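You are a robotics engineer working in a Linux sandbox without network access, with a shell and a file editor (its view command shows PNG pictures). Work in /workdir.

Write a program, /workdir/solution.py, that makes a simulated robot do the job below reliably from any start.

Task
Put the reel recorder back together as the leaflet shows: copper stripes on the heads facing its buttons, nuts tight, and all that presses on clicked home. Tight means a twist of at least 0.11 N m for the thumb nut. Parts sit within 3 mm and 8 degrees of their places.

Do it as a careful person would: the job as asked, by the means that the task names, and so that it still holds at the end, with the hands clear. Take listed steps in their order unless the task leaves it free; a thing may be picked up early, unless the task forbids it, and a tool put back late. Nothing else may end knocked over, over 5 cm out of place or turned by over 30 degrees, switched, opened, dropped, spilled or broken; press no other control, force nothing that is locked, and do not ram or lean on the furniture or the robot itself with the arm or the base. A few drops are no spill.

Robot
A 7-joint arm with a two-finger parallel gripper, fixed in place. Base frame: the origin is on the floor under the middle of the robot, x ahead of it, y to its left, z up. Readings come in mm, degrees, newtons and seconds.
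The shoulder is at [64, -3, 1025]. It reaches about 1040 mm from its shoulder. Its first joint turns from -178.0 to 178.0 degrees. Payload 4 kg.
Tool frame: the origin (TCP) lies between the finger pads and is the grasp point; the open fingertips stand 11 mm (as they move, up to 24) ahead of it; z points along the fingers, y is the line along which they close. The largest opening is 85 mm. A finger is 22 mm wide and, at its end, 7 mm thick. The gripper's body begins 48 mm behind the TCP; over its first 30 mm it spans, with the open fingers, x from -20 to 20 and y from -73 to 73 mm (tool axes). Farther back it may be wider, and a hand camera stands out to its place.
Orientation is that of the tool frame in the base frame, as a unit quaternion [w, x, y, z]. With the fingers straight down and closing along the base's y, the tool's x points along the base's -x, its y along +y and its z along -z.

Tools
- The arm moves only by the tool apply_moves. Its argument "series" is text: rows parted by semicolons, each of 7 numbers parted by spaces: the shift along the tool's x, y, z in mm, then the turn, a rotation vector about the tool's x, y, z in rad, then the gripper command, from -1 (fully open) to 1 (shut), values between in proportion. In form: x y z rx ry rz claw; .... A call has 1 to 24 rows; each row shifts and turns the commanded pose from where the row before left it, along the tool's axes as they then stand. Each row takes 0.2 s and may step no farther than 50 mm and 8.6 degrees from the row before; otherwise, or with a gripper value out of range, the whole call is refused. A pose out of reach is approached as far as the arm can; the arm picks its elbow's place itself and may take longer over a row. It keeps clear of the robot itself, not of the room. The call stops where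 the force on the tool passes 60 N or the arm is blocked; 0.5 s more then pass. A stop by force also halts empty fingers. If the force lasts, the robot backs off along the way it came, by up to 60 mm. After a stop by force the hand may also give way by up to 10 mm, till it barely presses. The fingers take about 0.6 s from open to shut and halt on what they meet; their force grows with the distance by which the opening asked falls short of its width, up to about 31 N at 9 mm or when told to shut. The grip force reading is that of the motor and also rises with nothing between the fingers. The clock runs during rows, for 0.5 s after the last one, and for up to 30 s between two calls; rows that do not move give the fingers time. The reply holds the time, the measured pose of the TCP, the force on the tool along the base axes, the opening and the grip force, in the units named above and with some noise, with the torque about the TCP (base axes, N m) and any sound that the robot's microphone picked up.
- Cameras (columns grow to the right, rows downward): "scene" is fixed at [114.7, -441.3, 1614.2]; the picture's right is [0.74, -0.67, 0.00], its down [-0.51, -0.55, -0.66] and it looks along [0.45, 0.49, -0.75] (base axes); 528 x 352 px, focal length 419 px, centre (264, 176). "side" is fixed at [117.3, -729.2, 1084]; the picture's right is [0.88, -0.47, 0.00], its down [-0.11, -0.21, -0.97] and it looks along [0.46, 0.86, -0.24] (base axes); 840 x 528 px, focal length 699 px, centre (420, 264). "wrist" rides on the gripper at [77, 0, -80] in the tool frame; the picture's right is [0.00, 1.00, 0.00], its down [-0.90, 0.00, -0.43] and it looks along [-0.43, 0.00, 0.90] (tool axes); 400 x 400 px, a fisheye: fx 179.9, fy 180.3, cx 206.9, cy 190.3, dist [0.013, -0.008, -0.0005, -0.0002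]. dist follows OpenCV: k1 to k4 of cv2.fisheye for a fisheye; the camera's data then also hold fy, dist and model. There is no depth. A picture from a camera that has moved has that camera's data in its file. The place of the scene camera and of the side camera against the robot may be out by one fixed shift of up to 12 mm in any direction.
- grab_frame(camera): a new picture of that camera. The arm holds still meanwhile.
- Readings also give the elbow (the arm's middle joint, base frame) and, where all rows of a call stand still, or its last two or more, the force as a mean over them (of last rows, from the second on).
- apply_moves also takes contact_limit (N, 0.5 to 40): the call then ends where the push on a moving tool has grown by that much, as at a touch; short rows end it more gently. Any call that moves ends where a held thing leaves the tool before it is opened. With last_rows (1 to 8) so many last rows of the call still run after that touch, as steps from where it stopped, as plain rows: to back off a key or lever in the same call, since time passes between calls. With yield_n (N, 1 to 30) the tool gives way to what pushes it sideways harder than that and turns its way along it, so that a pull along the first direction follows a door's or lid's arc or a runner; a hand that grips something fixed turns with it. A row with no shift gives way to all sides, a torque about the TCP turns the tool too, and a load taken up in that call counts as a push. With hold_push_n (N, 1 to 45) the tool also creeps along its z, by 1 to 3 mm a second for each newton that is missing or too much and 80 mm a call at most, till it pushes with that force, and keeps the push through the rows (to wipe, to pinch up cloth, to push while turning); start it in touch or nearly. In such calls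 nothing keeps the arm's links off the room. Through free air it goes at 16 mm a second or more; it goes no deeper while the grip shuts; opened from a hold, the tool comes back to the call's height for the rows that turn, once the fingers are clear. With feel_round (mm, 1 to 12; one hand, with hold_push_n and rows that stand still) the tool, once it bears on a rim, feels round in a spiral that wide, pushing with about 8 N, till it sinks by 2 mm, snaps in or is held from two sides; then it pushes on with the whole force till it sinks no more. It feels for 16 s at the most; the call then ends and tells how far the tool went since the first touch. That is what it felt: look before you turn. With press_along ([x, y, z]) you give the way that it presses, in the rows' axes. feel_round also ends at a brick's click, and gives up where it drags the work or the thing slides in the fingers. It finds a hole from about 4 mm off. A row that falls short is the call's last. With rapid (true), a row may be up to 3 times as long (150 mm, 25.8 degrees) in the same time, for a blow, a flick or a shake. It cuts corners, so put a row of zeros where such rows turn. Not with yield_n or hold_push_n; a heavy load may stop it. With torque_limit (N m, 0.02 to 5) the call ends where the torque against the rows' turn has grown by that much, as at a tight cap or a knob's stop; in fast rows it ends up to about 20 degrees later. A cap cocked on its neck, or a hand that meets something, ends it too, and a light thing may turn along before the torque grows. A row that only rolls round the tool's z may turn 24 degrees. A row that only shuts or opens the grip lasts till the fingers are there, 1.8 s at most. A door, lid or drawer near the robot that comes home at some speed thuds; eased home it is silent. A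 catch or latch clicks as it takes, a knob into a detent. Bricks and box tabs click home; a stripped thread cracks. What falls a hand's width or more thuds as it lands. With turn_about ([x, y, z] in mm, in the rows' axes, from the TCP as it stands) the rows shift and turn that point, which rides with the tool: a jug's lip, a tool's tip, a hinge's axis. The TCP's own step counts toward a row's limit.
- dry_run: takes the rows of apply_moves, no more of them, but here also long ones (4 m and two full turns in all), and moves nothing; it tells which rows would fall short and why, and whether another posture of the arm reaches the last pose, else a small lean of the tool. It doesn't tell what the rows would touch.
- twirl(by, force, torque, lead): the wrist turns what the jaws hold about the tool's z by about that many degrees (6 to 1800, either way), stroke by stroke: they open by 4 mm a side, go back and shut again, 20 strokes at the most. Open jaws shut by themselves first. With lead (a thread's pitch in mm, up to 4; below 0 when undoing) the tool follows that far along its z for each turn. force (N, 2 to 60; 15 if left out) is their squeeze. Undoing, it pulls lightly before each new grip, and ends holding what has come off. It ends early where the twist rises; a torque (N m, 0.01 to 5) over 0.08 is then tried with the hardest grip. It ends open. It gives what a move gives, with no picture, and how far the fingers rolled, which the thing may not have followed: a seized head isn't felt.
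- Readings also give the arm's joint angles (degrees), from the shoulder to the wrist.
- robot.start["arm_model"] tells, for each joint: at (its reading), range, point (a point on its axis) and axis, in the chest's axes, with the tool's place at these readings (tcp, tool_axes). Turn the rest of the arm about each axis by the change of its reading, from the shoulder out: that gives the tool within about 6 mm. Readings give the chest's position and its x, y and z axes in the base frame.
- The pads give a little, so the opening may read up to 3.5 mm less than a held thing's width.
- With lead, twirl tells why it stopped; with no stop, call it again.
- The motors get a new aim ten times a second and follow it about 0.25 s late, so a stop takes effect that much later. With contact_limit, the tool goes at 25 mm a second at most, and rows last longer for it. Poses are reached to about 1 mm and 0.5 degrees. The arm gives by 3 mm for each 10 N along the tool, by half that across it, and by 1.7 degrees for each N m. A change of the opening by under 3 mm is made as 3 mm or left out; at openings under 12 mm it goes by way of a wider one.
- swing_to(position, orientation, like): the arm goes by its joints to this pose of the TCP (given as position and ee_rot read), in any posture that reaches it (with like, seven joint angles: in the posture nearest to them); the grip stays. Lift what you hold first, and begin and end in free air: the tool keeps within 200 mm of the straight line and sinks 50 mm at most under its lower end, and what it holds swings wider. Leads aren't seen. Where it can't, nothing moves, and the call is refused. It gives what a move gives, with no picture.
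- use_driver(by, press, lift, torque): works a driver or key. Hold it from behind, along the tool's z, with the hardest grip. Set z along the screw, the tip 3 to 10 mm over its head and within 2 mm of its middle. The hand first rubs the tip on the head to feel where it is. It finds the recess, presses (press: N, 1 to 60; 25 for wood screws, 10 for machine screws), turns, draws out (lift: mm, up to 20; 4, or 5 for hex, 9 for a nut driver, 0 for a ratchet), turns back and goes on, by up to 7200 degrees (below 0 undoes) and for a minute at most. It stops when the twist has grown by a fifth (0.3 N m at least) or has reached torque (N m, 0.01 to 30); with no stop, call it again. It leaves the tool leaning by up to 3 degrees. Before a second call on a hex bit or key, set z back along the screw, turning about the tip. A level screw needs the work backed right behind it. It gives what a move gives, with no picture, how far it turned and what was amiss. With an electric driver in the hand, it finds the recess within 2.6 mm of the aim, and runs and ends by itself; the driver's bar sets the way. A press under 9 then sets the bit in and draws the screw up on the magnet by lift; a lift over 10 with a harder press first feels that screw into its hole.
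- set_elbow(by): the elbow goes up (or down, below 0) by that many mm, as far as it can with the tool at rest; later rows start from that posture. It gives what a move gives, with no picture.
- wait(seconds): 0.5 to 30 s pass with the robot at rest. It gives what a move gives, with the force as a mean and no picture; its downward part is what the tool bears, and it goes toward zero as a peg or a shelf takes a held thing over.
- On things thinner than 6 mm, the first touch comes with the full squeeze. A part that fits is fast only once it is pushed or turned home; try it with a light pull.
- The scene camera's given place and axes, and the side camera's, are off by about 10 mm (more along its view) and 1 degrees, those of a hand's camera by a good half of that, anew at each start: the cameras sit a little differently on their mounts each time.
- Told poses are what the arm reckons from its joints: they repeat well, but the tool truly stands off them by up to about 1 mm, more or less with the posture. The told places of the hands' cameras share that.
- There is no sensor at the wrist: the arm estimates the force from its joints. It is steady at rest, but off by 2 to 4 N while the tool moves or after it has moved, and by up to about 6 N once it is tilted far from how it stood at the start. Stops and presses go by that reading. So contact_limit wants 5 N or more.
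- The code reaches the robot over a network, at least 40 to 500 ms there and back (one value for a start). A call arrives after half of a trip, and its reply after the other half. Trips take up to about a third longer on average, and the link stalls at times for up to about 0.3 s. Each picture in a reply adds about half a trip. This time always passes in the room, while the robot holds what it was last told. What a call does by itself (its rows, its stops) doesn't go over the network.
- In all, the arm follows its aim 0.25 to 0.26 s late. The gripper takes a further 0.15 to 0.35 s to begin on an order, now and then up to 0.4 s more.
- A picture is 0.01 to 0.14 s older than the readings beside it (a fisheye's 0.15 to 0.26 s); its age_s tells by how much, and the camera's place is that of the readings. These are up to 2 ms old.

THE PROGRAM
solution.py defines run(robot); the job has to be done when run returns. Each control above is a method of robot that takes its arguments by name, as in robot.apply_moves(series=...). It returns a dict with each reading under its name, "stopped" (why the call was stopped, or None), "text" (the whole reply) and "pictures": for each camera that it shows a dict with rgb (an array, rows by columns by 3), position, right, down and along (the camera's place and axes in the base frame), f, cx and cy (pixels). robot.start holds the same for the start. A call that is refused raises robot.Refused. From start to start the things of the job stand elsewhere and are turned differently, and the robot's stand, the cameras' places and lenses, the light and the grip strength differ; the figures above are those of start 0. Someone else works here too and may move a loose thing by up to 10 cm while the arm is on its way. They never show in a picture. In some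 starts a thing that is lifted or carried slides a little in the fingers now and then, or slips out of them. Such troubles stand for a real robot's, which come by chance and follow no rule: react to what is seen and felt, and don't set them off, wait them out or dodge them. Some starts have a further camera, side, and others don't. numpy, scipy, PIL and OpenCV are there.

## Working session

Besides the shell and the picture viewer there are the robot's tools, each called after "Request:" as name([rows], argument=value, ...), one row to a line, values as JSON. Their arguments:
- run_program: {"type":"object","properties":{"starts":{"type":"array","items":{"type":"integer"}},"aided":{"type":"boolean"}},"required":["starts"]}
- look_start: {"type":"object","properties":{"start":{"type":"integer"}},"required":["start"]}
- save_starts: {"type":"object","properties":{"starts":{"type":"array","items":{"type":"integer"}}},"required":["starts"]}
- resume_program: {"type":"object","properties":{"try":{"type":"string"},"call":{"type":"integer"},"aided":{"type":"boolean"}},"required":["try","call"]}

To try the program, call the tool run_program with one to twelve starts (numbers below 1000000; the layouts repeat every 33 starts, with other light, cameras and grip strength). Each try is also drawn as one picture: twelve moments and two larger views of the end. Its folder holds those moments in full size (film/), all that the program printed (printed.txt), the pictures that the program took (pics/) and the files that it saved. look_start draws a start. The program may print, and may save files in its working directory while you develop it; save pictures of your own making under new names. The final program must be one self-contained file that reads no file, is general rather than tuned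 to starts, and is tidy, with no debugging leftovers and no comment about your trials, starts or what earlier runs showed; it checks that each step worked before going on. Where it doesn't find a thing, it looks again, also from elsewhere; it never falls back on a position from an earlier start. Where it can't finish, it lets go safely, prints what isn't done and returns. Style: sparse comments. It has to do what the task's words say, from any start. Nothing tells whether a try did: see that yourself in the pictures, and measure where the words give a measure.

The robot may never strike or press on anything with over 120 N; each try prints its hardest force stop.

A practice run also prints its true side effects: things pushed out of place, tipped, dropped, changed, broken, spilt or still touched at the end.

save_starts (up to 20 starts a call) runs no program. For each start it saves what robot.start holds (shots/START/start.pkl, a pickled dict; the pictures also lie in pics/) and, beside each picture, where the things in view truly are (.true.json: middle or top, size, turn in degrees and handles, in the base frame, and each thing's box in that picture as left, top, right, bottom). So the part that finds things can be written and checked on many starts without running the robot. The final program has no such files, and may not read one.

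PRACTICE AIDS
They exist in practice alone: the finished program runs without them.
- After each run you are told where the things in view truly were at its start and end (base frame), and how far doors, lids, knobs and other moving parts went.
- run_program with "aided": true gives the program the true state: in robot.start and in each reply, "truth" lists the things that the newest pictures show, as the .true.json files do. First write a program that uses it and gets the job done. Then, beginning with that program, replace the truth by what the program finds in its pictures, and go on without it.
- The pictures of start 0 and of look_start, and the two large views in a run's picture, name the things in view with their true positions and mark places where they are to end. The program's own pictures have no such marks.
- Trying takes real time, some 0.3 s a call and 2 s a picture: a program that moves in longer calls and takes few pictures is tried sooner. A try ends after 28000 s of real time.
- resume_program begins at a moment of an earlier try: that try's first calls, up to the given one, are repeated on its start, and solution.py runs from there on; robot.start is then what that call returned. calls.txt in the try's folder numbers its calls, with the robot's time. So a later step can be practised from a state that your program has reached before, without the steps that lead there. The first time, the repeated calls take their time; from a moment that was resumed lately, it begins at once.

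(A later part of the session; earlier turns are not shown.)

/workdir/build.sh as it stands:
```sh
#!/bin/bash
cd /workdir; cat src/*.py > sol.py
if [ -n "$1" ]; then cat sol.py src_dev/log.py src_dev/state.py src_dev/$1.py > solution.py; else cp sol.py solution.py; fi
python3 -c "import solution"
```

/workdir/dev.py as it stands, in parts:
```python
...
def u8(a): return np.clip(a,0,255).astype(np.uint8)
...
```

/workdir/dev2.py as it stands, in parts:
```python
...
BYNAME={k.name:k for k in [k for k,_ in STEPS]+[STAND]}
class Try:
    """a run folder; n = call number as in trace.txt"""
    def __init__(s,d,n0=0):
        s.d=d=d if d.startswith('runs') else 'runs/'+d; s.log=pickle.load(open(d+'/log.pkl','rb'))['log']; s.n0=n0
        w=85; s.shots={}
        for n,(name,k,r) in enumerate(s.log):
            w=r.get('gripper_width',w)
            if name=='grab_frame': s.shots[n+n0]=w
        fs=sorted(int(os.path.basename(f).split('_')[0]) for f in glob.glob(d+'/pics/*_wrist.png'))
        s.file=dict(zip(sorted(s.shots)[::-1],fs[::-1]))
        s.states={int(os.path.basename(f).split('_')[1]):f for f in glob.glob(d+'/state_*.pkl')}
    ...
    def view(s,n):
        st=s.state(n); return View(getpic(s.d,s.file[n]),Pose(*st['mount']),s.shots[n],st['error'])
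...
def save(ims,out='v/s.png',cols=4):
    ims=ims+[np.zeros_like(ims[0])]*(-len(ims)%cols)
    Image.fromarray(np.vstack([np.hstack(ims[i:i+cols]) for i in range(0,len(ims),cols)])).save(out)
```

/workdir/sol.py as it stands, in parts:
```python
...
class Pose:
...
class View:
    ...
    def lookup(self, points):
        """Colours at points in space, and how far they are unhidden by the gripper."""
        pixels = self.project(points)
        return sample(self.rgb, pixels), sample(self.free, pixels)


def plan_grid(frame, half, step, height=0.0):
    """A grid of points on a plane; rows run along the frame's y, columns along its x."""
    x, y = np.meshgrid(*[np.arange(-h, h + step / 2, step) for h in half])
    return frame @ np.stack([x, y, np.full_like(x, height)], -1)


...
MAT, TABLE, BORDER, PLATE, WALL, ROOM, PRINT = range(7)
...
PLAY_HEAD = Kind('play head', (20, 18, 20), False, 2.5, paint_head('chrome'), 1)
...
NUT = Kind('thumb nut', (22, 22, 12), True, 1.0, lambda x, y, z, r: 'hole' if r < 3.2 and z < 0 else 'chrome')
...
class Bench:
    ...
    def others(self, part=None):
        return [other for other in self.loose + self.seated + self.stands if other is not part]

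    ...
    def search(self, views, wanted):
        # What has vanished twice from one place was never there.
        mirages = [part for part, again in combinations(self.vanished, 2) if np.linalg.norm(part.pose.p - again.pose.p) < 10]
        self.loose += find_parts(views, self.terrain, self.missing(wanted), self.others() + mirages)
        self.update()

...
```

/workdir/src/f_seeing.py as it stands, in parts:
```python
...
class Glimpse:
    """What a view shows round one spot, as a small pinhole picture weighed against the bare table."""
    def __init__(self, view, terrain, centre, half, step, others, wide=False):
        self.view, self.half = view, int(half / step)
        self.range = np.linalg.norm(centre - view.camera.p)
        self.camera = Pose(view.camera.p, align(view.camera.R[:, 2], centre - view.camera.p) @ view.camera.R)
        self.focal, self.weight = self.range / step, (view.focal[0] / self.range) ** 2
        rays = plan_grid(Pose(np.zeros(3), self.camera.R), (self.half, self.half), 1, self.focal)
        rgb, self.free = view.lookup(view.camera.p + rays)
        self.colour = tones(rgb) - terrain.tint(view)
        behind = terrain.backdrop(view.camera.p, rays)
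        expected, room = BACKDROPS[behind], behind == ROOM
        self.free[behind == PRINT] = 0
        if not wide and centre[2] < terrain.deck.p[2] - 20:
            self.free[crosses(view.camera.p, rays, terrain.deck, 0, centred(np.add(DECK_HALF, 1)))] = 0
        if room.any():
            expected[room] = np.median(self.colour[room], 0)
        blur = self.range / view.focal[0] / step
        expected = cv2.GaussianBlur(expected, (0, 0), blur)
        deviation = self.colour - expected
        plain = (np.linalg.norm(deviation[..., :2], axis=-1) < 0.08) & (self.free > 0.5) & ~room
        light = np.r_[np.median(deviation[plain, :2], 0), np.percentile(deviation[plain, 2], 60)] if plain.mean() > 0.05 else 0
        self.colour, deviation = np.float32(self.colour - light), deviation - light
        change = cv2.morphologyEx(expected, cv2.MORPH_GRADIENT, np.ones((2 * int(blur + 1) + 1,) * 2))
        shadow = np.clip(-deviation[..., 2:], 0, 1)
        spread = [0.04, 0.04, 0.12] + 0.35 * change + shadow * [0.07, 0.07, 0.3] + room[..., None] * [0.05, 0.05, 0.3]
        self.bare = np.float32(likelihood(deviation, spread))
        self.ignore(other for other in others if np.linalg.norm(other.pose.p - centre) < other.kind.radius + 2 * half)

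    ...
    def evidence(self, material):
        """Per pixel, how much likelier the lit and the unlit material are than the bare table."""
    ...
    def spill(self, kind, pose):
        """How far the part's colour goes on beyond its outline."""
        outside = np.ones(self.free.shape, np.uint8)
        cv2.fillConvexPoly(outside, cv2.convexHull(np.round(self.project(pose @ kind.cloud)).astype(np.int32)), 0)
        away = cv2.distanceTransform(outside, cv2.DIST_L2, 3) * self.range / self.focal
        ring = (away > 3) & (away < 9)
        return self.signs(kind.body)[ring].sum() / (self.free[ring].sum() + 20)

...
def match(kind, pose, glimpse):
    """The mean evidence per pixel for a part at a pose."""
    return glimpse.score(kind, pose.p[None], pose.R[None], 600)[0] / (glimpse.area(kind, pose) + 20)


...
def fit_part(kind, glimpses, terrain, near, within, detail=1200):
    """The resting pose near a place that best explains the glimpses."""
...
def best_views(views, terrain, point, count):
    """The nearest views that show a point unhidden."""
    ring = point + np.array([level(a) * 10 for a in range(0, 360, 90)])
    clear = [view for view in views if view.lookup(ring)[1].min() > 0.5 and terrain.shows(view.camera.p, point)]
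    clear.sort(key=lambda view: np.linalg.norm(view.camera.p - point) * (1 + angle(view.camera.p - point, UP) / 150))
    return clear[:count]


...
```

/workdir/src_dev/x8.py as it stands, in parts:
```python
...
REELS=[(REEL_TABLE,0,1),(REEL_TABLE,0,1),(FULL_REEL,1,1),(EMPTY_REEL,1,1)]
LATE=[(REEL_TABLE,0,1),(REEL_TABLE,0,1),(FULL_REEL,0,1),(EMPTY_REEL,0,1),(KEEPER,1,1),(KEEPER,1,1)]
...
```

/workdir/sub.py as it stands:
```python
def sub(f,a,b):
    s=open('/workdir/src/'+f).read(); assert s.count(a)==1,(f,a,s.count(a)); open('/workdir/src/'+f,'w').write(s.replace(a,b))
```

View /workdir/v/s.png

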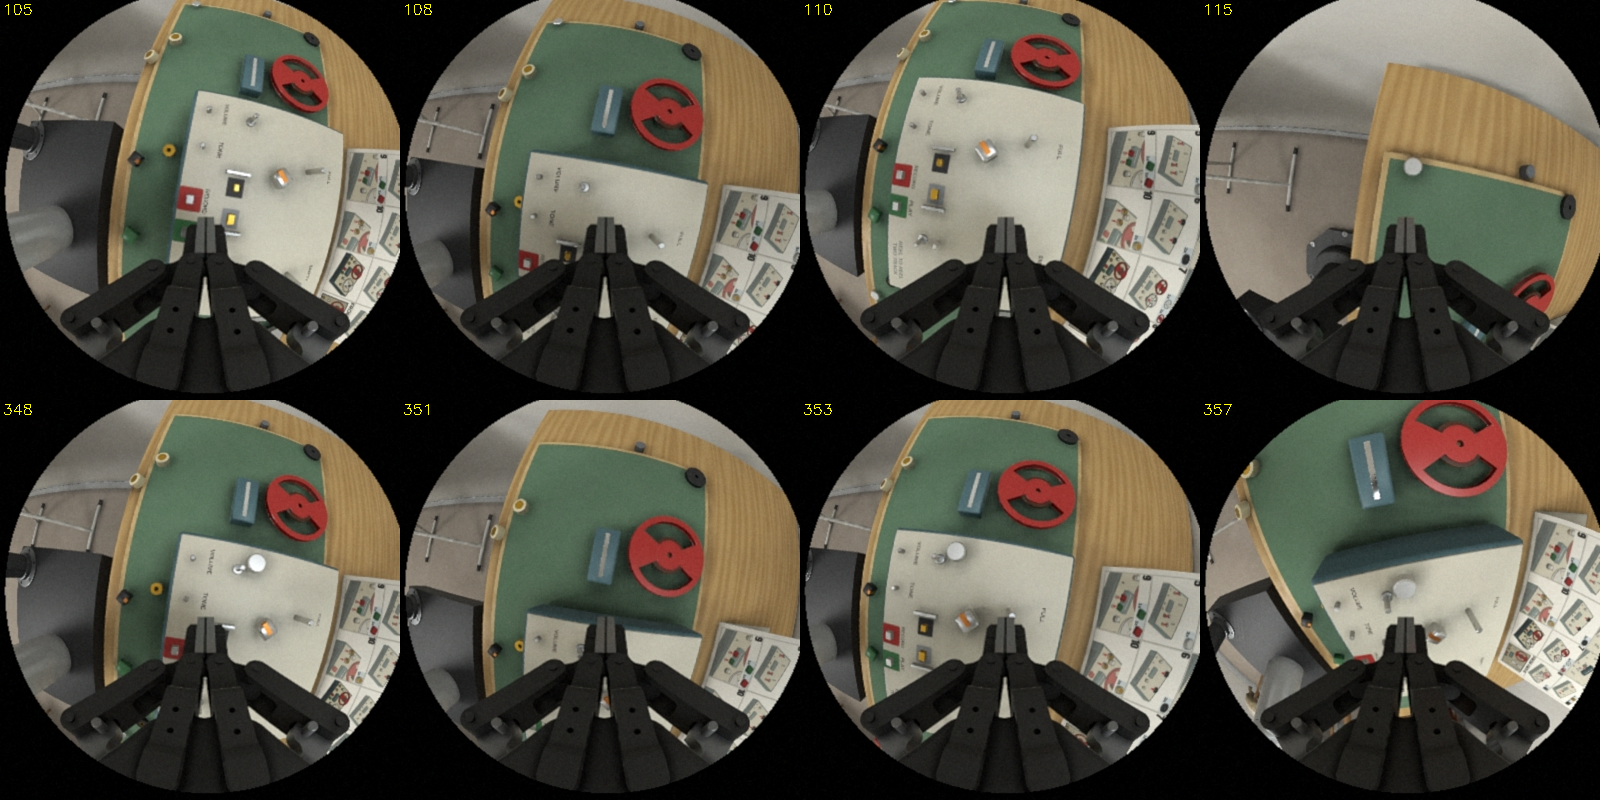

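```bash
cd /workdir && sed -i "s#s.d=d=d if d.startswith('runs') else 'runs/'+d;#s.d=d=d if '/' in d else ('keep/' if os.path.exists('keep/'+d) else 'runs/')+d;#" dev2.py && python3 - <<'E'
from sub import sub
sub('f_seeing.py',"        self.free[behind == PRINT] = 0\n","        self.free[behind == PRINT] = self.free[[0, -1]] = self.free[:, [0, -1]] = 0\n")
E
./build.sh x8; cat > dd.py <<'E'
"""small parts lying on the deck in batch 028"""
from dev2 import *
import re
TN={'full reel':'full tape reel','empty reel':'empty tape reel','knob':'control knob'}
def drops(names):
    for d in names:
        T=Try(d); L=[l for l in open(T.d+'/trace.txt').read().split('\n') if l]
        for l in L:
            if '## DROPPED' in l:
                n=int(l.split()[0]); kind=re.search(r'DROPPED (.*?) \[',l).group(1); P=np.array(T.log[n][2]['position'])
                tr=[t for m in range(n+3,min(n+60,len(T.log))) for t in T.log[m][2].get('truth') or [] if t['name']==TN.get(kind,kind) and np.linalg.norm((t['centre']-P)[:2])<90]
                if tr and n+12<len(T.log): yield T,n,BYNAME[kind],tr[0]
                else: print(d,n,kind,'no truth')
SMALL=['028_start7','028_start8','028_start13']; LATE=['028_start0','028_start4']; REELS=['028_start%d'%s for s in (12,21,25,27)]
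E
cat > t30.py <<'E'
from dd import *
ims=[]
for T,n,kind,tr in drops(SMALL):
    job=T.job(n-6); b=job.bench; P=np.array(tr['centre']); t=b.terrain
    views=[T.view(m) for m in sorted(T.shots) if m>n][:3]
    half=kind.radius+20
    gl=[Glimpse(v,t,P,half,half/45,b.others()) for v in best_views(views,t,P,3)]
    if not gl: print('no view'); continue
    f=fit_part(kind,gl,t,P,7,600)
    print(T.d[5:],n,kind.name,tr['tilt'],len(gl),'err',(f.pose.p-P).round(1),'tilt %.0f m %.2f'%(f.pose.tilt,f.match),'spill',[round(g.spill(kind,f.pose),2) for g in gl],[round(match(kind,f.pose,g),2) for g in gl])
    if kind in (NUT,PLAY_HEAD):
      for g in gl[:2]:
        rays=plan_grid(Pose(np.zeros(3),g.camera.R),(g.half,g.half),1,g.focal); rgb=g.view.lookup(g.view.camera.p+rays)[0]; e=g.evidence('chrome')
        ims.append(cv2.resize(np.vstack([u8(rgb),u8(np.dstack([128+40*e[...,0]]*3)),u8(np.dstack([128+40*e[...,1]]*3))]),(130,390)))
save(ims,cols=12)
E
python3 -W ignore t30.py
```

```text
028_start7 101 play head no truth
028_start7 344 thumb nut 0 2 err [-0.4 -0.2  0. ] tilt 0 m 0.56 spill [np.float32(0.03), np.float32(0.06)] [np.float64(0.38), np.float64(0.83)]
028_start7 594 knob 85 2 err [-0.7  0.4 -0.3] tilt 90 m 0.48 spill [np.float32(0.0), np.float32(0.0)] [np.float64(0.39), np.float64(0.56)]
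028_start7 1003 thumb nut 0 1 err [ 0.5  0.6 -0.1] tilt 0 m 0.75 spill [np.float32(0.0)] [np.float64(0.75)]
028_start7 1706 reel keeper 0 3 err [-0.6 -0.2  0.2] tilt 0 m 1.56 spill [np.float32(0.0), np.float32(0.0), np.float32(0.0)] [np.float64(1.43), np.float64(1.43), np.float64(1.64)]
028_start8 99 play head no truth
028_start8 505 thumb nut 0 2 err [ 0.1 -0.3 -0. ] tilt 0 m 0.66 spill [np.float32(0.01), np.float32(0.0)] [np.float64(0.13), np.float64(1.18)]
028_start8 717 knob 85 2 err [-1.  -0.7  0.1] tilt 90 m 0.26 spill [np.float32(0.0), np.float32(0.0)] [np.float64(0.11), np.float64(0.44)]
028_start8 1813 reel keeper 0 3 err [ 0.5 -0.4 -0.4] tilt 0 m 1.12 spill [np.float32(0.0), np.float32(0.01), np.float32(0.02)] [np.float64(1.12), np.float64(0.96), np.float64(1.2)]
028_start13 101 play head no truth
028_start13 602 thumb nut 180 2 err [-0.1  0.1 -0.2] tilt 180 m 0.32 spill [np.float32(0.02), np.float32(0.0)] [np.float64(0.65), np.float64(0.01)]
028_start13 707 knob 0 2 err [-0.5  0.1  0.3] tilt 0 m 1.05 spill [np.float32(0.0), np.float32(0.0)] [np.float64(0.98), np.float64(1.08)]
028_start13 1961 reel keeper 0 2 err [-0.1  0.2 -0.1] tilt 0 m 1.57 spill [np.float32(0.0), np.float32(0.0)] [np.float64(1.54), np.float64(1.5)]
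```

View /workdir/v/s.png

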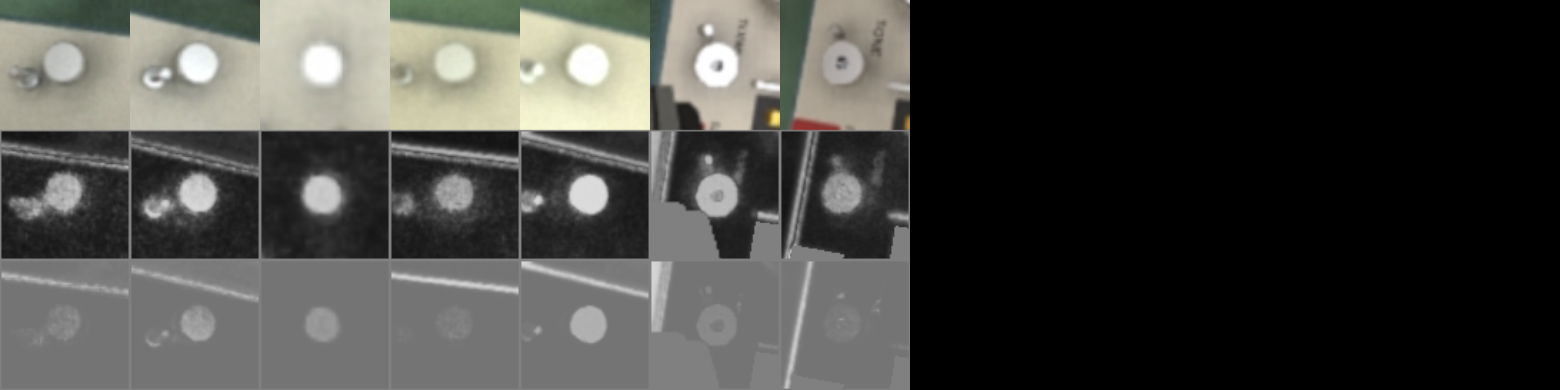

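```bash
cd /workdir && ls && cat build.sh && wc -l src/*.py && ls runs | tail -30
```

```text
ba0.py
ba1.py
base.py
build.sh
cal0.npy
dd.py
dev.py
dev2.py
ds.py
e1.py
e2.py
e3.py
e4.py
e5.py
e6.py
fits.pkl
keep
lf.py
mem.py
pics
post.py
post2.py
pp.py
q1.py
q2.py
q3.py
q4.py
q5.py
q6.py
q7.py
q8.py
refits.pkl
rep.py
runs
shots
sol.py
sol_v1.py
sol_v2.py
solution.py
src
src_bak023
src_bak026
src_dev
start0
sub.py
surv.pkl
survey.py
survey2.py
t1.py
t10.py
t11.py
t12.py
t13.py
t14.py
t15.py
t16.py
t17.pkl
t17.py
t18.py
t19.py
t2.py
t20.py
t21.py
t22.py
t23.py
t24.py
t25.py
t26.py
t27.py
t28.py
t29.py
t3.py
t30.py
t4.py
t5.py
t6.py
t7.py
t8.py
t9.py
trace.txt
tri.py
v
vis.py
#!/bin/bash
cd /workdir; cat src/*.py > sol.py
if [ -n "$1" ]; then cat sol.py src_dev/log.py src_dev/state.py src_dev/$1.py > solution.py; else cp sol.py solution.py; fi
python3 -c "import solution"
  143 src/a_head.py
  208 src/b_view.py
  165 src/c_parts.py
  146 src/d_terrain.py
  230 src/e_arm.py
  270 src/f_seeing.py
  221 src/g_grasp.py
  191 src/h_job.py
  315 src/i_job.py
 1889 total
026_start22
026_start23
026_start25
026_start26
026_start27
026_start28
026_start29
026_start30
026_start31
026_start32
026_start8
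027_start0
027_start12
027_start16
027_start21
027_start24
027_start26
027_start28
027_start3
027_start31
027_start7
028_start0
028_start12
028_start13
028_start21
028_start25
028_start27
028_start4
028_start7
028_start8
```

```bash
cd /workdir && cat src/a_head.py src/b_view.py src/c_parts.py
```

```text
"""Reassembles the reel recorder in the leaflet's order, guided by the wrist camera and by touch."""
import re
from contextlib import suppress
from dataclasses import dataclass
from functools import lru_cache, partial
from itertools import combinations, product

import cv2
import numpy as np
from scipy import ndimage
from scipy.optimize import least_squares, linear_sum_assignment
from scipy.spatial.transform import Rotation

UP = np.array([0.0, 0.0, 1.0])


class Trouble(Exception):
    """A step failed in a way that another attempt may get round."""


class NoView(Trouble):
    """The camera cannot be brought to see a place."""


class Lost(Trouble):
    """A part is no longer where it was."""

    def __init__(self, reason, place):
        super().__init__(reason)
        self.place = place


# ---------------------------------------------------------------- geometry

def turn(axis, degrees):
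    return Rotation.from_euler(axis, degrees, degrees=True).as_matrix()


def spin(vector):
    return Rotation.from_rotvec(vector).as_matrix()


def unit(v):
    v = np.asarray(v, float)
    return v / (np.linalg.norm(v, axis=-1, keepdims=True) + 1e-15)


def wrap(degrees):
    return (degrees + 180) % 360 - 180


def bearing(v):
    return np.degrees(np.arctan2(v[1], v[0]))


def angle(a, b):
    return np.degrees(np.arccos(np.clip(unit(a) @ unit(b), -1, 1)))


def level(degrees):
    return np.array([np.cos(np.radians(degrees)), np.sin(np.radians(degrees)), 0.0])


def align(a, b):
    """The smallest rotation that takes direction a to direction b."""
    return spin(unit(np.cross(a, np.add(b, (3e-7, 2e-7, 1e-7)))) * np.radians(angle(a, b)))


def hand(heading, pitch=0.0, roll=0.0):
    """Fingers down with the camera toward heading; pitch swings the fingers to the camera's side."""
    return turn('z', heading) @ np.diag([1.0, -1.0, -1.0]) @ turn('y', pitch) @ turn('x', roll)


@dataclass
class Pose:
    p: np.ndarray
    R: np.ndarray

    def __matmul__(self, other):
        if isinstance(other, Pose):
            return Pose(self.p + self.R @ other.p, self.R @ other.R)
        return np.asarray(other, float) @ self.R.T + self.p

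    @property
    def inverse(self):
        return Pose(-self.R.T @ self.p, self.R.T)

    @property
    def yaw(self):
        return bearing(self.R[:, 0])

    @property
    def tilt(self):
        return angle(self.R[:, 2], UP)

    def shifted(self, by):
        return Pose(self.p + by, self.R)


def flat(x, y, z, yaw):
    return Pose(np.array([x, y, z], float), turn('z', yaw))


# ---------------------------------------------------------------- the gripper

def tip_ahead(opening):
    return np.sqrt(57.15 ** 2 - (opening / 2 - 5.2) ** 2) - 32.5


def tube(sections, step):
    """Points on the outside of a body given by its sections (x0, x1, y0, y1, z)."""
    x0, x1, y0, y1, z = sections[0]
    points = [(x, y, z) for x in np.arange(x0, x1, step) for y in np.arange(y0, y1, step)]
    for a, b in zip(np.array(sections[:-1], float), np.array(sections[1:], float)):
        for x0, x1, y0, y1, z in np.linspace(a, b, int(abs(b - a).max() / step) + 2):
            xs = np.linspace(x0, x1, int(abs(x1 - x0) / step) + 2)
            ys = np.linspace(y0, y1, int(abs(y1 - y0) / step) + 2)
            points += [(x, y, z) for x in xs for y in (y0, y1)] + [(x, y, z) for x in (x0, x1) for y in ys]
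    return np.array(points)


@lru_cache(None)
def gripper_pieces(opening):
    """The gripper as convex point sets in the tool frame; the camera sees the first seven."""
    w, tip = opening / 2, tip_ahead(opening)
    knuckle, crank = w + 30, (54 + 0.42 * w, -66 - 0.5 * w)
    finger = [tube([(-11, 11, w, w + 7.5, tip), (-11, 11, w, w + 7.5, tip - 6)], 4),
              tube([(-11, 11, w, w + 13.5, tip - 6), (-11, 11, w, w + 13.5, tip - 36)], 4),
              tube([(-14, 14, w, w + 16, tip - 36), (-15, 15, w - 3, knuckle, tip - 43),
                    (-19, 19, 0, crank[0] + 2, crank[1])], 7)]
    return finger + [piece * [1, -1, 1] for piece in finger] + [
        tube([(-20, 20, -25, 25, -48), (-20, 20, -45, 45, -80)], 10),
        tube([(-56, 96, -20, 20, -79), (-56, 96, -20, 20, -115)], 10),
        tube([(-38, 38, -45, 45, -98), (-46, 82, -46, 46, -140), (-46, 82, -46, 46, -200),
              (-46, 46, -46, 46, -210), (-46, 46, -46, 46, -340)], 18)]


@lru_cache(None)
def gripper_points(opening):
    """Points of the fingers, and points of all the rest."""
    pieces = gripper_pieces(opening)
    return np.vstack([pieces[i] for i in (0, 1, 3, 4)]), np.vstack([pieces[i] for i in (2, 5, 6, 7, 8)])


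# ---------------------------------------------------------------- the camera

def sample(image, pixels, outside=0.0):
    """Bilinear values of an image at pixel positions (..., 2)."""
    q = np.asarray(pixels, np.float32)
    rows = q.reshape(-1, q.shape[-2], 2)
    values = [cv2.remap(image, rows[i:i + 30000], None, cv2.INTER_LINEAR, borderValue=(outside,) * 4)
              for i in range(0, len(rows), 30000)]
    return np.concatenate(values).reshape(q.shape[:-1] + image.shape[2:])


def told_pose(picture):
    axes = np.array([picture['right'], picture['down'], picture['along']], float).T
    return Pose(np.array(picture['position'], float), Rotation.from_matrix(axes).as_matrix())


class View:
    """A wrist picture. error corrects the told camera: shift (3), turn (3), focal length, centre (2), distortion."""

    def __init__(self, picture, mount, opening, error):
        self.picture, self.opening = picture, opening
        self.rgb = np.asarray(picture['rgb'], np.float32)
        self.told = told_pose(picture)
        self.tool = self.told @ mount.inverse
        self.correct(error)
        self.mask_gripper(3 if error.any() else 14)

    def correct(self, error):
        picture = self.picture
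        self.camera = self.told @ Pose(error[:3], spin(error[3:6] / 100))
        self.focal = np.array([picture['f'], picture.get('fy', picture['f'])]) * (1 + error[6] / 100)
        self.centre = np.array([picture['cx'], picture['cy']]) + error[7:9]
        self.dist = np.array(picture['dist'], float) + [error[9] / 100, 0, 0, 0]

    def project(self, points):
        q = (np.asarray(points, float) - self.camera.p) @ self.camera.R
        r = np.hypot(q[..., 0], q[..., 1]) + 1e-9
        theta = np.arctan2(r, q[..., 2])
        t, k = np.minimum(theta, 1.4) ** 2, self.dist
        bent = theta * (1 + t * (k[0] + t * (k[1] + t * (k[2] + t * k[3]))))
        return self.centre + self.focal * q[..., :2] * (bent / r)[..., None]

    def mask_gripper(self, margin):
        free = (ndimage.grey_closing(self.rgb.max(2), 5) > 8).astype(np.uint8)
        circle = np.zeros_like(free)
        cv2.circle(circle, tuple(int(c) for c in self.centre), min(free.shape) // 2 - 2, 1, -1)
        free &= circle
        for piece in gripper_pieces(round(self.opening))[:7]:
            cv2.fillConvexPoly(free, cv2.convexHull(np.round(self.project(self.tool @ piece)).astype(np.int32)), 0)
        disc = cv2.getStructuringElement(cv2.MORPH_ELLIPSE, (2 * margin + 1,) * 2)
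        self.free = cv2.erode(free, disc).astype(np.float32)

    def hide(self, clouds):
        for cloud in clouds:
            hull = cv2.convexHull(np.round(self.project(cloud)).astype(np.int32))
            cv2.fillConvexPoly(self.free, hull, 0)
            cv2.polylines(self.free, [hull], True, 0, 3)

    def lookup(self, points):
        """Colours at points in space, and how far they are unhidden by the gripper."""
        pixels = self.project(points)
        return sample(self.rgb, pixels), sample(self.free, pixels)


def plan_grid(frame, half, step, height=0.0):
    """A grid of points on a plane; rows run along the frame's y, columns along its x."""
    x, y = np.meshgrid(*[np.arange(-h, h + step / 2, step) for h in half])
    return frame @ np.stack([x, y, np.full_like(x, height)], -1)


# ---------------------------------------------------------------- deck and board

# Deck frame: origin in the middle of the top plate, x to the right of one who faces the buttons.
DECK_HEIGHT, DECK_HALF, PLATE_HALF = 75.0, (150.0, 117.5), (145.0, 112.5)
BOARD_HEIGHT, BOARD_HALF, MAT_HALF = 9.0, (460.0, 180.0), (452.0, 172.0)
RED_SQUARE, GREEN_SQUARE = (-25.5, 1.5, -112.5, -85.7), (12.5, 39.5, -112.5, -85.7)
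BLACK_SEAT, GREY_SEAT = (-44, -22, -60.1, -40.1), (-8, 14, -60.1, -40.1)


def outline(box, step, inward, sides='lrfb'):
    """Rows (x, y, outward x, outward y, r, g, b) round a rectangle; inward weighs the colours that rise inside."""
    x0, x1, y0, y1 = box
    xs, ys = [np.linspace(a + 3, b - 3, int((b - a) / step)) for a, b in ((x0, x1), (y0, y1))]
    rows = {'l': [(x0, y, -1, 0) for y in ys], 'r': [(x1, y, 1, 0) for y in ys],
            'f': [(x, y0, 0, -1) for x in xs], 'b': [(x, y1, 0, 1) for x in xs]}
    return np.array([row + inward for side in sides for row in rows[side]], float)


def centred(half):
    return -half[0], half[0], -half[1], half[1]


DECK_EDGES = np.vstack([outline(centred(PLATE_HALF), 6, (0.5, 0.3, 0.2)),
                        outline(RED_SQUARE, 3, (0, -0.6, -0.4), 'lrb'), outline(GREEN_SQUARE, 3, (-0.6, 0, -0.4), 'lrb'),
                        outline(BLACK_SEAT, 3, (-0.3, -0.4, -0.3), 'rfb'), outline(GREY_SEAT, 3, (-0.5, -0.5, 0), 'lfb')])
BOARD_EDGES = outline(centred(MAT_HALF), 10, (-0.9, 0.1, 0.2))


def find_edges(view, frame, edges, span):
    """Where the edges show, within span pixels of their expected places: points, pixels, normals."""
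    local = np.c_[edges[:, :2], np.zeros(len(edges))]
    outward = np.c_[edges[:, 2:4], np.zeros(len(edges))]
    start = view.project(frame @ local)
    along = unit(view.project(frame @ (local + np.cross(outward, UP))) - start)
    normal = along[:, ::-1] * [1, -1]
    normal *= np.sign(((view.project(frame @ (local + outward)) - start) * normal).sum(1))[:, None]
    steps = np.arange(-span - 1, span + 1.01, 0.25)
    pixels = start[:, None] + steps[None, :, None] * normal[:, None]
    profile = (sample(view.rgb, pixels) * edges[:, None, 4:]).sum(2)
    fall = -ndimage.gaussian_filter1d(profile, 3, axis=1, order=1, mode='nearest')
    best = fall.argmax(1).clip(1, len(steps) - 2)
    a, b, c = [fall[np.arange(len(edges)), best + i] for i in (-1, 0, 1)]
    offset = steps[best] + 0.125 * (a - c) / np.minimum(a - 2 * b + c, -1e-6)
    good = (abs(offset) < span) & (b > 0.7) & (sample(view.free, pixels).min(1) > 0.5)
    return local[good], (start + offset[:, None] * normal)[good], normal[good]


def fit_outline(views, frame, edges, spans, error=None, free_height=False, near=None):
    """Fits a flat frame to its edges, and the camera's error too where one is given.

    With near, the frame is only nudged to suit the edges round that place in it.
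    Returns the frame, the error and the number of edge points that agree."""
    x = np.r_[frame.p, frame.yaw, np.zeros(10) if error is None else error]
    free = np.array([True, True, free_height, True] + [error is not None] * 10)
    loose = [1e3] * 4 if near is None else [1, 1, 1, 0.1]
    slack = np.array(loose + [6, 6, 12, 1.5, 1.5, 1.5, 1, 2, 2, 1])[free]
    prior = np.r_[x[:4], np.zeros(10)][free]

    def apply(values):
        x[free] = values
        if error is not None:
            for view in views:
                view.correct(x[4:])
        return flat(*x[:4])

    def misfit(values, found):
        now = apply(values)
        return [((view.project(now @ local) - pixels) * normal).sum(1)
                for view, (local, pixels, normal) in zip(views, found)]

    for span in spans:
        found = [find_edges(view, flat(*x[:4]), edges, span) for view in views]
        local = np.vstack([f[0] for f in found])
        weight = 1 if near is None else 1 / np.hypot(1, np.linalg.norm(local[:, :2] - near, axis=1) / 100)
        values = least_squares(lambda v: np.r_[np.concatenate(misfit(v, found)) * weight, (v - prior) / slack],
                               x[free], loss='cauchy', f_scale=max(0.25, span / 8)).x
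        agree = int((abs(np.concatenate(misfit(values, found))) < 0.7).sum())
    return flat(*x[:4]), x[4:].copy(), agree


def overhead(views, frame, half, step):
    """The views merged into one picture of a plane."""
    grid = plan_grid(frame, half, step)
    total, weight = 0.0, 1e-6
    for view in views:
        rgb, free = view.lookup(grid)
        total, weight = total + rgb * free[..., None], weight + free[..., None]
    return (total / weight).astype(np.float32)


def match_pattern(image, paint, half, step, yaws):
    """The best place of a painted pattern in an overhead picture: score, x, y (from its middle), yaw."""
    best = (-np.inf, 0, 0, 0)
    for yaw in yaws:
        grid = plan_grid(flat(0, 0, 0, -yaw), (half, half), step)
        pattern = paint(grid[..., 0], grid[..., 1]).astype(np.float32)
        _, score, _, (column, row) = cv2.minMaxLoc(cv2.matchTemplate(image, pattern, cv2.TM_CCORR))
        offset = (np.array(pattern.shape[:2]) - image.shape[:2]) / 2 + (row, column)
        best = max(best, (score, offset[1] * step, offset[0] * step, yaw))
    return best


def inside(x, y, box, margin=0.0):
    return (x > box[0] - margin) & (x < box[1] + margin) & (y > box[2] - margin) & (y < box[3] + margin)


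def paint_board(x, y):
    green = inside(x, y, centred(MAT_HALF))
    return np.where(green, 1.0, -3.0 * inside(x, y, centred(MAT_HALF), 25))


def paint_deck(x, y):
    plate = inside(x, y, centred(PLATE_HALF))
    red, green = inside(x, y, RED_SQUARE), inside(x, y, GREEN_SQUARE)
    cream = np.where(plate & ~red & ~green, 1.0, -3.0 * inside(x, y, centred(PLATE_HALF), 12))
    return np.dstack([cream, 12.0 * (red * 1.0 - green)])


def spot_board(views, middle):
    """A first guess of the board's frame in wide views; its y axis points away from the robot."""
    frame = Pose(middle, np.eye(3))
    red, green, blue = np.moveaxis(overhead(views, frame, (950, 1100), 6) + 8, -1, 0)
    greenness = np.clip((green / np.maximum(red, blue) - 1.08) * 10, -0.5, 1).astype(np.float32)
    _, x, y, yaw = match_pattern(greenness, paint_board, 522, 6, np.arange(-180, 0, 2.0))
    return flat(middle[0] + x, middle[1] + y, middle[2], yaw)


def spot_deck(views, board):
    """A first guess of the deck's frame."""
    frame = board.shifted(UP * DECK_HEIGHT)
    image = overhead(views, frame, (600, 330), 3)
    red, green, blue = np.moveaxis(image + 8, -1, 0)
    bright = image.min(2) / np.percentile(image.min(2), 95)
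    features = np.dstack([np.clip(bright * 4 - 2.2, -1, 1), np.clip(np.log(red / green) * 2, -1, 1)])
    _, x, y, yaw = match_pattern(features.astype(np.float32), paint_deck, 201, 3, np.arange(0, 360, 3.0))
    return frame @ flat(x, y, 0, yaw)


# ---------------------------------------------------------------- the parts

# A colour is (log red/green, log blue/green, log brightness), with the mat's brightness as zero.
MAT, TABLE, BORDER, PLATE, WALL, ROOM, PRINT = range(7)
BACKDROPS = np.array([(-0.2, -0.24, 0.0), (0.21, -0.42, 0.25), (0.14, -0.33, 0.39),
                      (0.0, -0.15, 0.62), (-0.4, 0.05, -0.55), (0.0, -0.1, 0.2), (0.0, -0.15, 0.3)], np.float32)
# Mean colour and its spread where a surface faces the light, then where it is turned away.
MATERIALS = {
    'black': [(0.02, -0.06, -0.48), (0.04, 0.045, 0.18), (0.0, -0.2, -0.9), (0.12, 0.09, 0.33)],
    'rubber': [(0.03, -0.1, -0.78), (0.06, 0.09, 0.2), (-0.03, -0.18, -1.25), (0.11, 0.1, 0.36)],
    'grey': [(-0.01, -0.03, 0.08), (0.03, 0.035, 0.14), (-0.03, -0.09, -0.55), (0.05, 0.05, 0.25)],
    'cream': [(0.07, -0.25, 0.55), (0.03, 0.04, 0.13), (0.06, -0.29, 0.0), (0.055, 0.04, 0.22)],
    'teal': [(-0.2, 0.0, 0.05), (0.06, 0.035, 0.17), (-0.24, -0.06, -0.44), (0.08, 0.07, 0.24)],
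    'red': [(0.83, -0.09, -0.1), (0.23, 0.05, 0.27), (0.75, -0.2, -0.55), (0.3, 0.08, 0.28)],
    'green': [(-0.42, -0.41, -0.16), (0.085, 0.06, 0.16), (-0.43, -0.45, -0.65), (0.12, 0.08, 0.27)],
    'stripe': [(0.0, -0.05, 0.59), (0.05, 0.035, 0.26), (0.0, -0.1, 0.3), (0.1, 0.1, 0.3)],
    'hole': [(0.15, -0.6, -1.3), (0.18, 0.55, 0.5), (0.15, -0.5, -1.2), (0.2, 0.5, 0.45)],
    'chrome': [(0.01, -0.05, 0.66), (0.03, 0.035, 0.3), (-0.06, -0.23, -0.2), (0.2, 0.11, 0.32)],
    'brass': [(0.24, -0.97, 0.05), (0.06, 0.22, 0.35), (0.25, -1.05, -0.55), (0.11, 0.42, 0.42)],
    'copper': [(0.4, -0.55, 0.1), (0.12, 0.2, 0.3), (0.25, -0.62, -0.62), (0.17, 0.2, 0.25)],
}
METALS = ('chrome', 'brass', 'copper')
# How a mark stands out from the face that bears it; the product with a difference in colour is 1 at the threshold.
MARKS = {'copper': (3.2, -3.2, 0), 'brass': (3.2, -3.2, 0), 'hole': (0, 0, -6), 'stripe': (10, 0, 0)}


@dataclass(eq=False)
class Kind:
    """A sort of part: a cylinder or a box with round edges, its origin in the middle, z toward its top."""
    name: str
    size: tuple
    round: bool
    edge: float
    paint: object
    symmetry: int = 0
    two_faced: bool = False

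    def __post_init__(self):
        self.half = np.array(self.size) / 2
        self.radius = np.linalg.norm(self.half[::2] if self.round else self.half)
        self.body = self.paint(0, self.half[1], 0, self.half[1])

    @lru_cache(None)
    def surface(self, count):
        """Even samples of the outside: points, normals, materials, and the area of each."""
        (a, b, c), faces = self.half, []
        total = 2 * np.pi * a * (a + 2 * c) if self.round else 8 * (a * b + b * c + a * c)

        def lattice(area):
            i = np.arange(int(count * area / total)) + 0.5
            return i / len(i), i * 0.6180339887 % 1

        if self.round:
            s, t = lattice(4 * np.pi * a * c)
            faces.append(np.c_[a * np.cos(2 * np.pi * t), a * np.sin(2 * np.pi * t), c * (2 * s - 1)])
            s, t = lattice(np.pi * a * a)
            disc = a * np.sqrt(s)[:, None] * np.c_[np.cos(2 * np.pi * t), np.sin(2 * np.pi * t)]
            faces += [np.c_[disc, np.full(len(disc), z)] for z in (c, -c)]
        else:
            for axis, side in product(range(3), (1, -1)):
                s, t = lattice(4 * a * b * c / self.half[axis])
                faces.append(np.insert(np.c_[2 * s - 1, 2 * t - 1], axis, side, axis=1) * self.half)
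        points = np.vstack(faces)
        core = np.clip(points, self.edge - self.half, self.half - self.edge)
        if self.round:
            core[:, :2] = unit(points[:, :2]) * np.minimum(np.hypot(*points[:, :2].T), a - self.edge)[:, None]
        normals = unit(points - core)
        points = core + normals * self.edge
        materials = np.array([self.paint(x, y, z, np.hypot(x, y)) for x, y, z in points])
        solid = materials != ''
        return points[solid].astype(np.float32), normals[solid].astype(np.float32), materials[solid], total / count

    @property
    def cloud(self):
        return self.surface(int(self.radius ** 2 * 3))[0]

    @lru_cache(None)
    def marked_faces(self):
        """For each flat face that bears a mark: its normal, the mark's points and contrast, and the other points."""
        points, normals, materials, _ = self.surface(int(self.radius ** 2 * 8))
        faces = []
        for normal in np.vstack([np.eye(3), -np.eye(3)]):
            face = normals @ normal > 0.9
            mark, plain = face & (materials != self.body), face & (materials == self.body)
            if mark.sum() > 12:
                faces.append((normal, points[mark], MARKS[materials[mark][0]], points[plain]))
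        return faces

    @lru_cache(None)
    def creases(self):
        """Points on the edges between faces, and their normals."""
        points, normals, _, _ = self.surface(3000)
        slant = abs(normals[:, 2]) if self.round else abs(normals).max(1)
        on_edge = (slant > 0.4) & (slant < 0.92)
        return points[on_edge], normals[on_edge]

    @property
    def twins(self):
        """The turns that change the marks' places but hardly the outline."""
        if self.symmetry == 1:
            return Rotation.create_group('O').as_matrix()
        return np.array([np.eye(3), turn('x', 180)])

    def like(self, pose, other):
        """Of all poses that look the same, the one turned most like the other."""
        if self.symmetry:
            turns = [pose.R @ turn('z', yaw) for yaw in range(0, 360, 360 // self.symmetry)]
            return Pose(pose.p, max(turns, key=lambda R: (R * other.R).sum()))
        top = pose.R[:, 2] * (-1 if self.two_faced and pose.R[:, 2] @ other.R[:, 2] < 0 else 1)
        return Pose(pose.p, align(other.R[:, 2], top) @ other.R)


def paint_head(body):
    return lambda x, y, z, r: 'copper' if abs(x) < 3.2 and y < -3.5 and z > -6 else body


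def paint_reel(flange):
    return lambda x, y, z, r: 'hole' if r < 4.2 else '' if 23 < r < 52 and abs(x) > r / 2 else flange


ERASE_HEAD = Kind('erase head', (20, 18, 20), False, 2.5, paint_head('black'), 1)
PLAY_HEAD = Kind('play head', (20, 18, 20), False, 2.5, paint_head('chrome'), 1)
COVER = Kind('head cover', (80, 36, 26), False, 2.5,
             lambda x, y, z, r: 'stripe' if abs(x) < 31 and abs(y) < 3 and z > 0 else 'teal', 2)
GUIDE = Kind('guide roller', (18, 18, 12), True, 0.5, lambda x, y, z, r: 'hole' if r < 3.2 else 'brass', 0, True)
PINCH = Kind('pinch roller', (24, 24, 12), True, 1.0,
             lambda x, y, z, r: 'hole' if r < 3.2 else 'brass' if r < 5.8 else 'rubber', 0, True)
NUT = Kind('thumb nut', (22, 22, 12), True, 1.0, lambda x, y, z, r: 'hole' if r < 3.2 and z < 0 else 'chrome')
REEL_TABLE = Kind('reel table', (46, 46, 10), True, 0.8, lambda x, y, z, r: 'hole' if r < 4.2 else 'black', 0, True)
FULL_REEL = Kind('full reel', (127, 127, 12), True, 0.3, paint_reel('red'), 2, True)
EMPTY_REEL = Kind('empty reel', (127, 127, 12), True, 0.3, paint_reel('chrome'), 2, True)
KEEPER = Kind('reel keeper', (20, 20, 20), True, 1.5, lambda x, y, z, r: 'hole' if r < 4.2 and z < 0 else 'grey')
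RED_CAP = Kind('red cap', (23, 23, 14), False, 2.5, lambda x, y, z, r: 'hole' if r < 5 and z < 0 else 'red', 4)
GREEN_CAP = Kind('green cap', (23, 23, 14), False, 2.5, lambda x, y, z, r: 'hole' if r < 5 and z < 0 else 'green', 4)
KNOB = Kind('knob', (24, 24, 17), True, 1.5,
            lambda x, y, z, r: 'brass' if r < 8 and z > 0 else 'hole' if r < 3.2 else 'cream')
LOOK_ALIKES = (ERASE_HEAD, PLAY_HEAD, PINCH, NUT, KEEPER)
STAND = Kind("reel's stand", (29, 29, 17), True, 0.5, lambda x, y, z, r: 'cream')
PEDESTAL = 12.0

# The leaflet's order: the part, and the place of its foot in the deck's frame.
STEPS = [(ERASE_HEAD, (-33, -50, 0)), (PLAY_HEAD, (3, -50, 0)), (COVER, (-15, -50, 0)),
         (GUIDE, (-115, -43, 4)), (GUIDE, (115, -43, 4)), (PINCH, (60, -60, 4)),
         (NUT, (-115, -43, 16.5)), (NUT, (115, -43, 16.5)), (NUT, (60, -60, 16.5)),
         (REEL_TABLE, (-70, 45, 0)), (REEL_TABLE, (70, 45, 0)), (FULL_REEL, (-70, 45, 10)), (EMPTY_REEL, (70, 45, 10)),
         (KEEPER, (-70, 45, 22)), (KEEPER, (70, 45, 22)), (RED_CAP, (-12, -99, 0)), (GREEN_CAP, (26, -99, 0)),
         (KNOB, (-118, -95, 0)), (KNOB, (-73, -95, 0))]


@dataclass(eq=False)
class Part:
    kind: Kind
    pose: Pose
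    score: float = 0.0
    match: float = 0.0
    sure: bool = False
    views: tuple = ()

    @property
    def cloud(self):
        return self.pose @ self.kind.cloud

    def on_stand(self, board):
        return self.kind in (FULL_REEL, EMPTY_REEL) and self.pose.p[2] > board.p[2] + PEDESTAL
```

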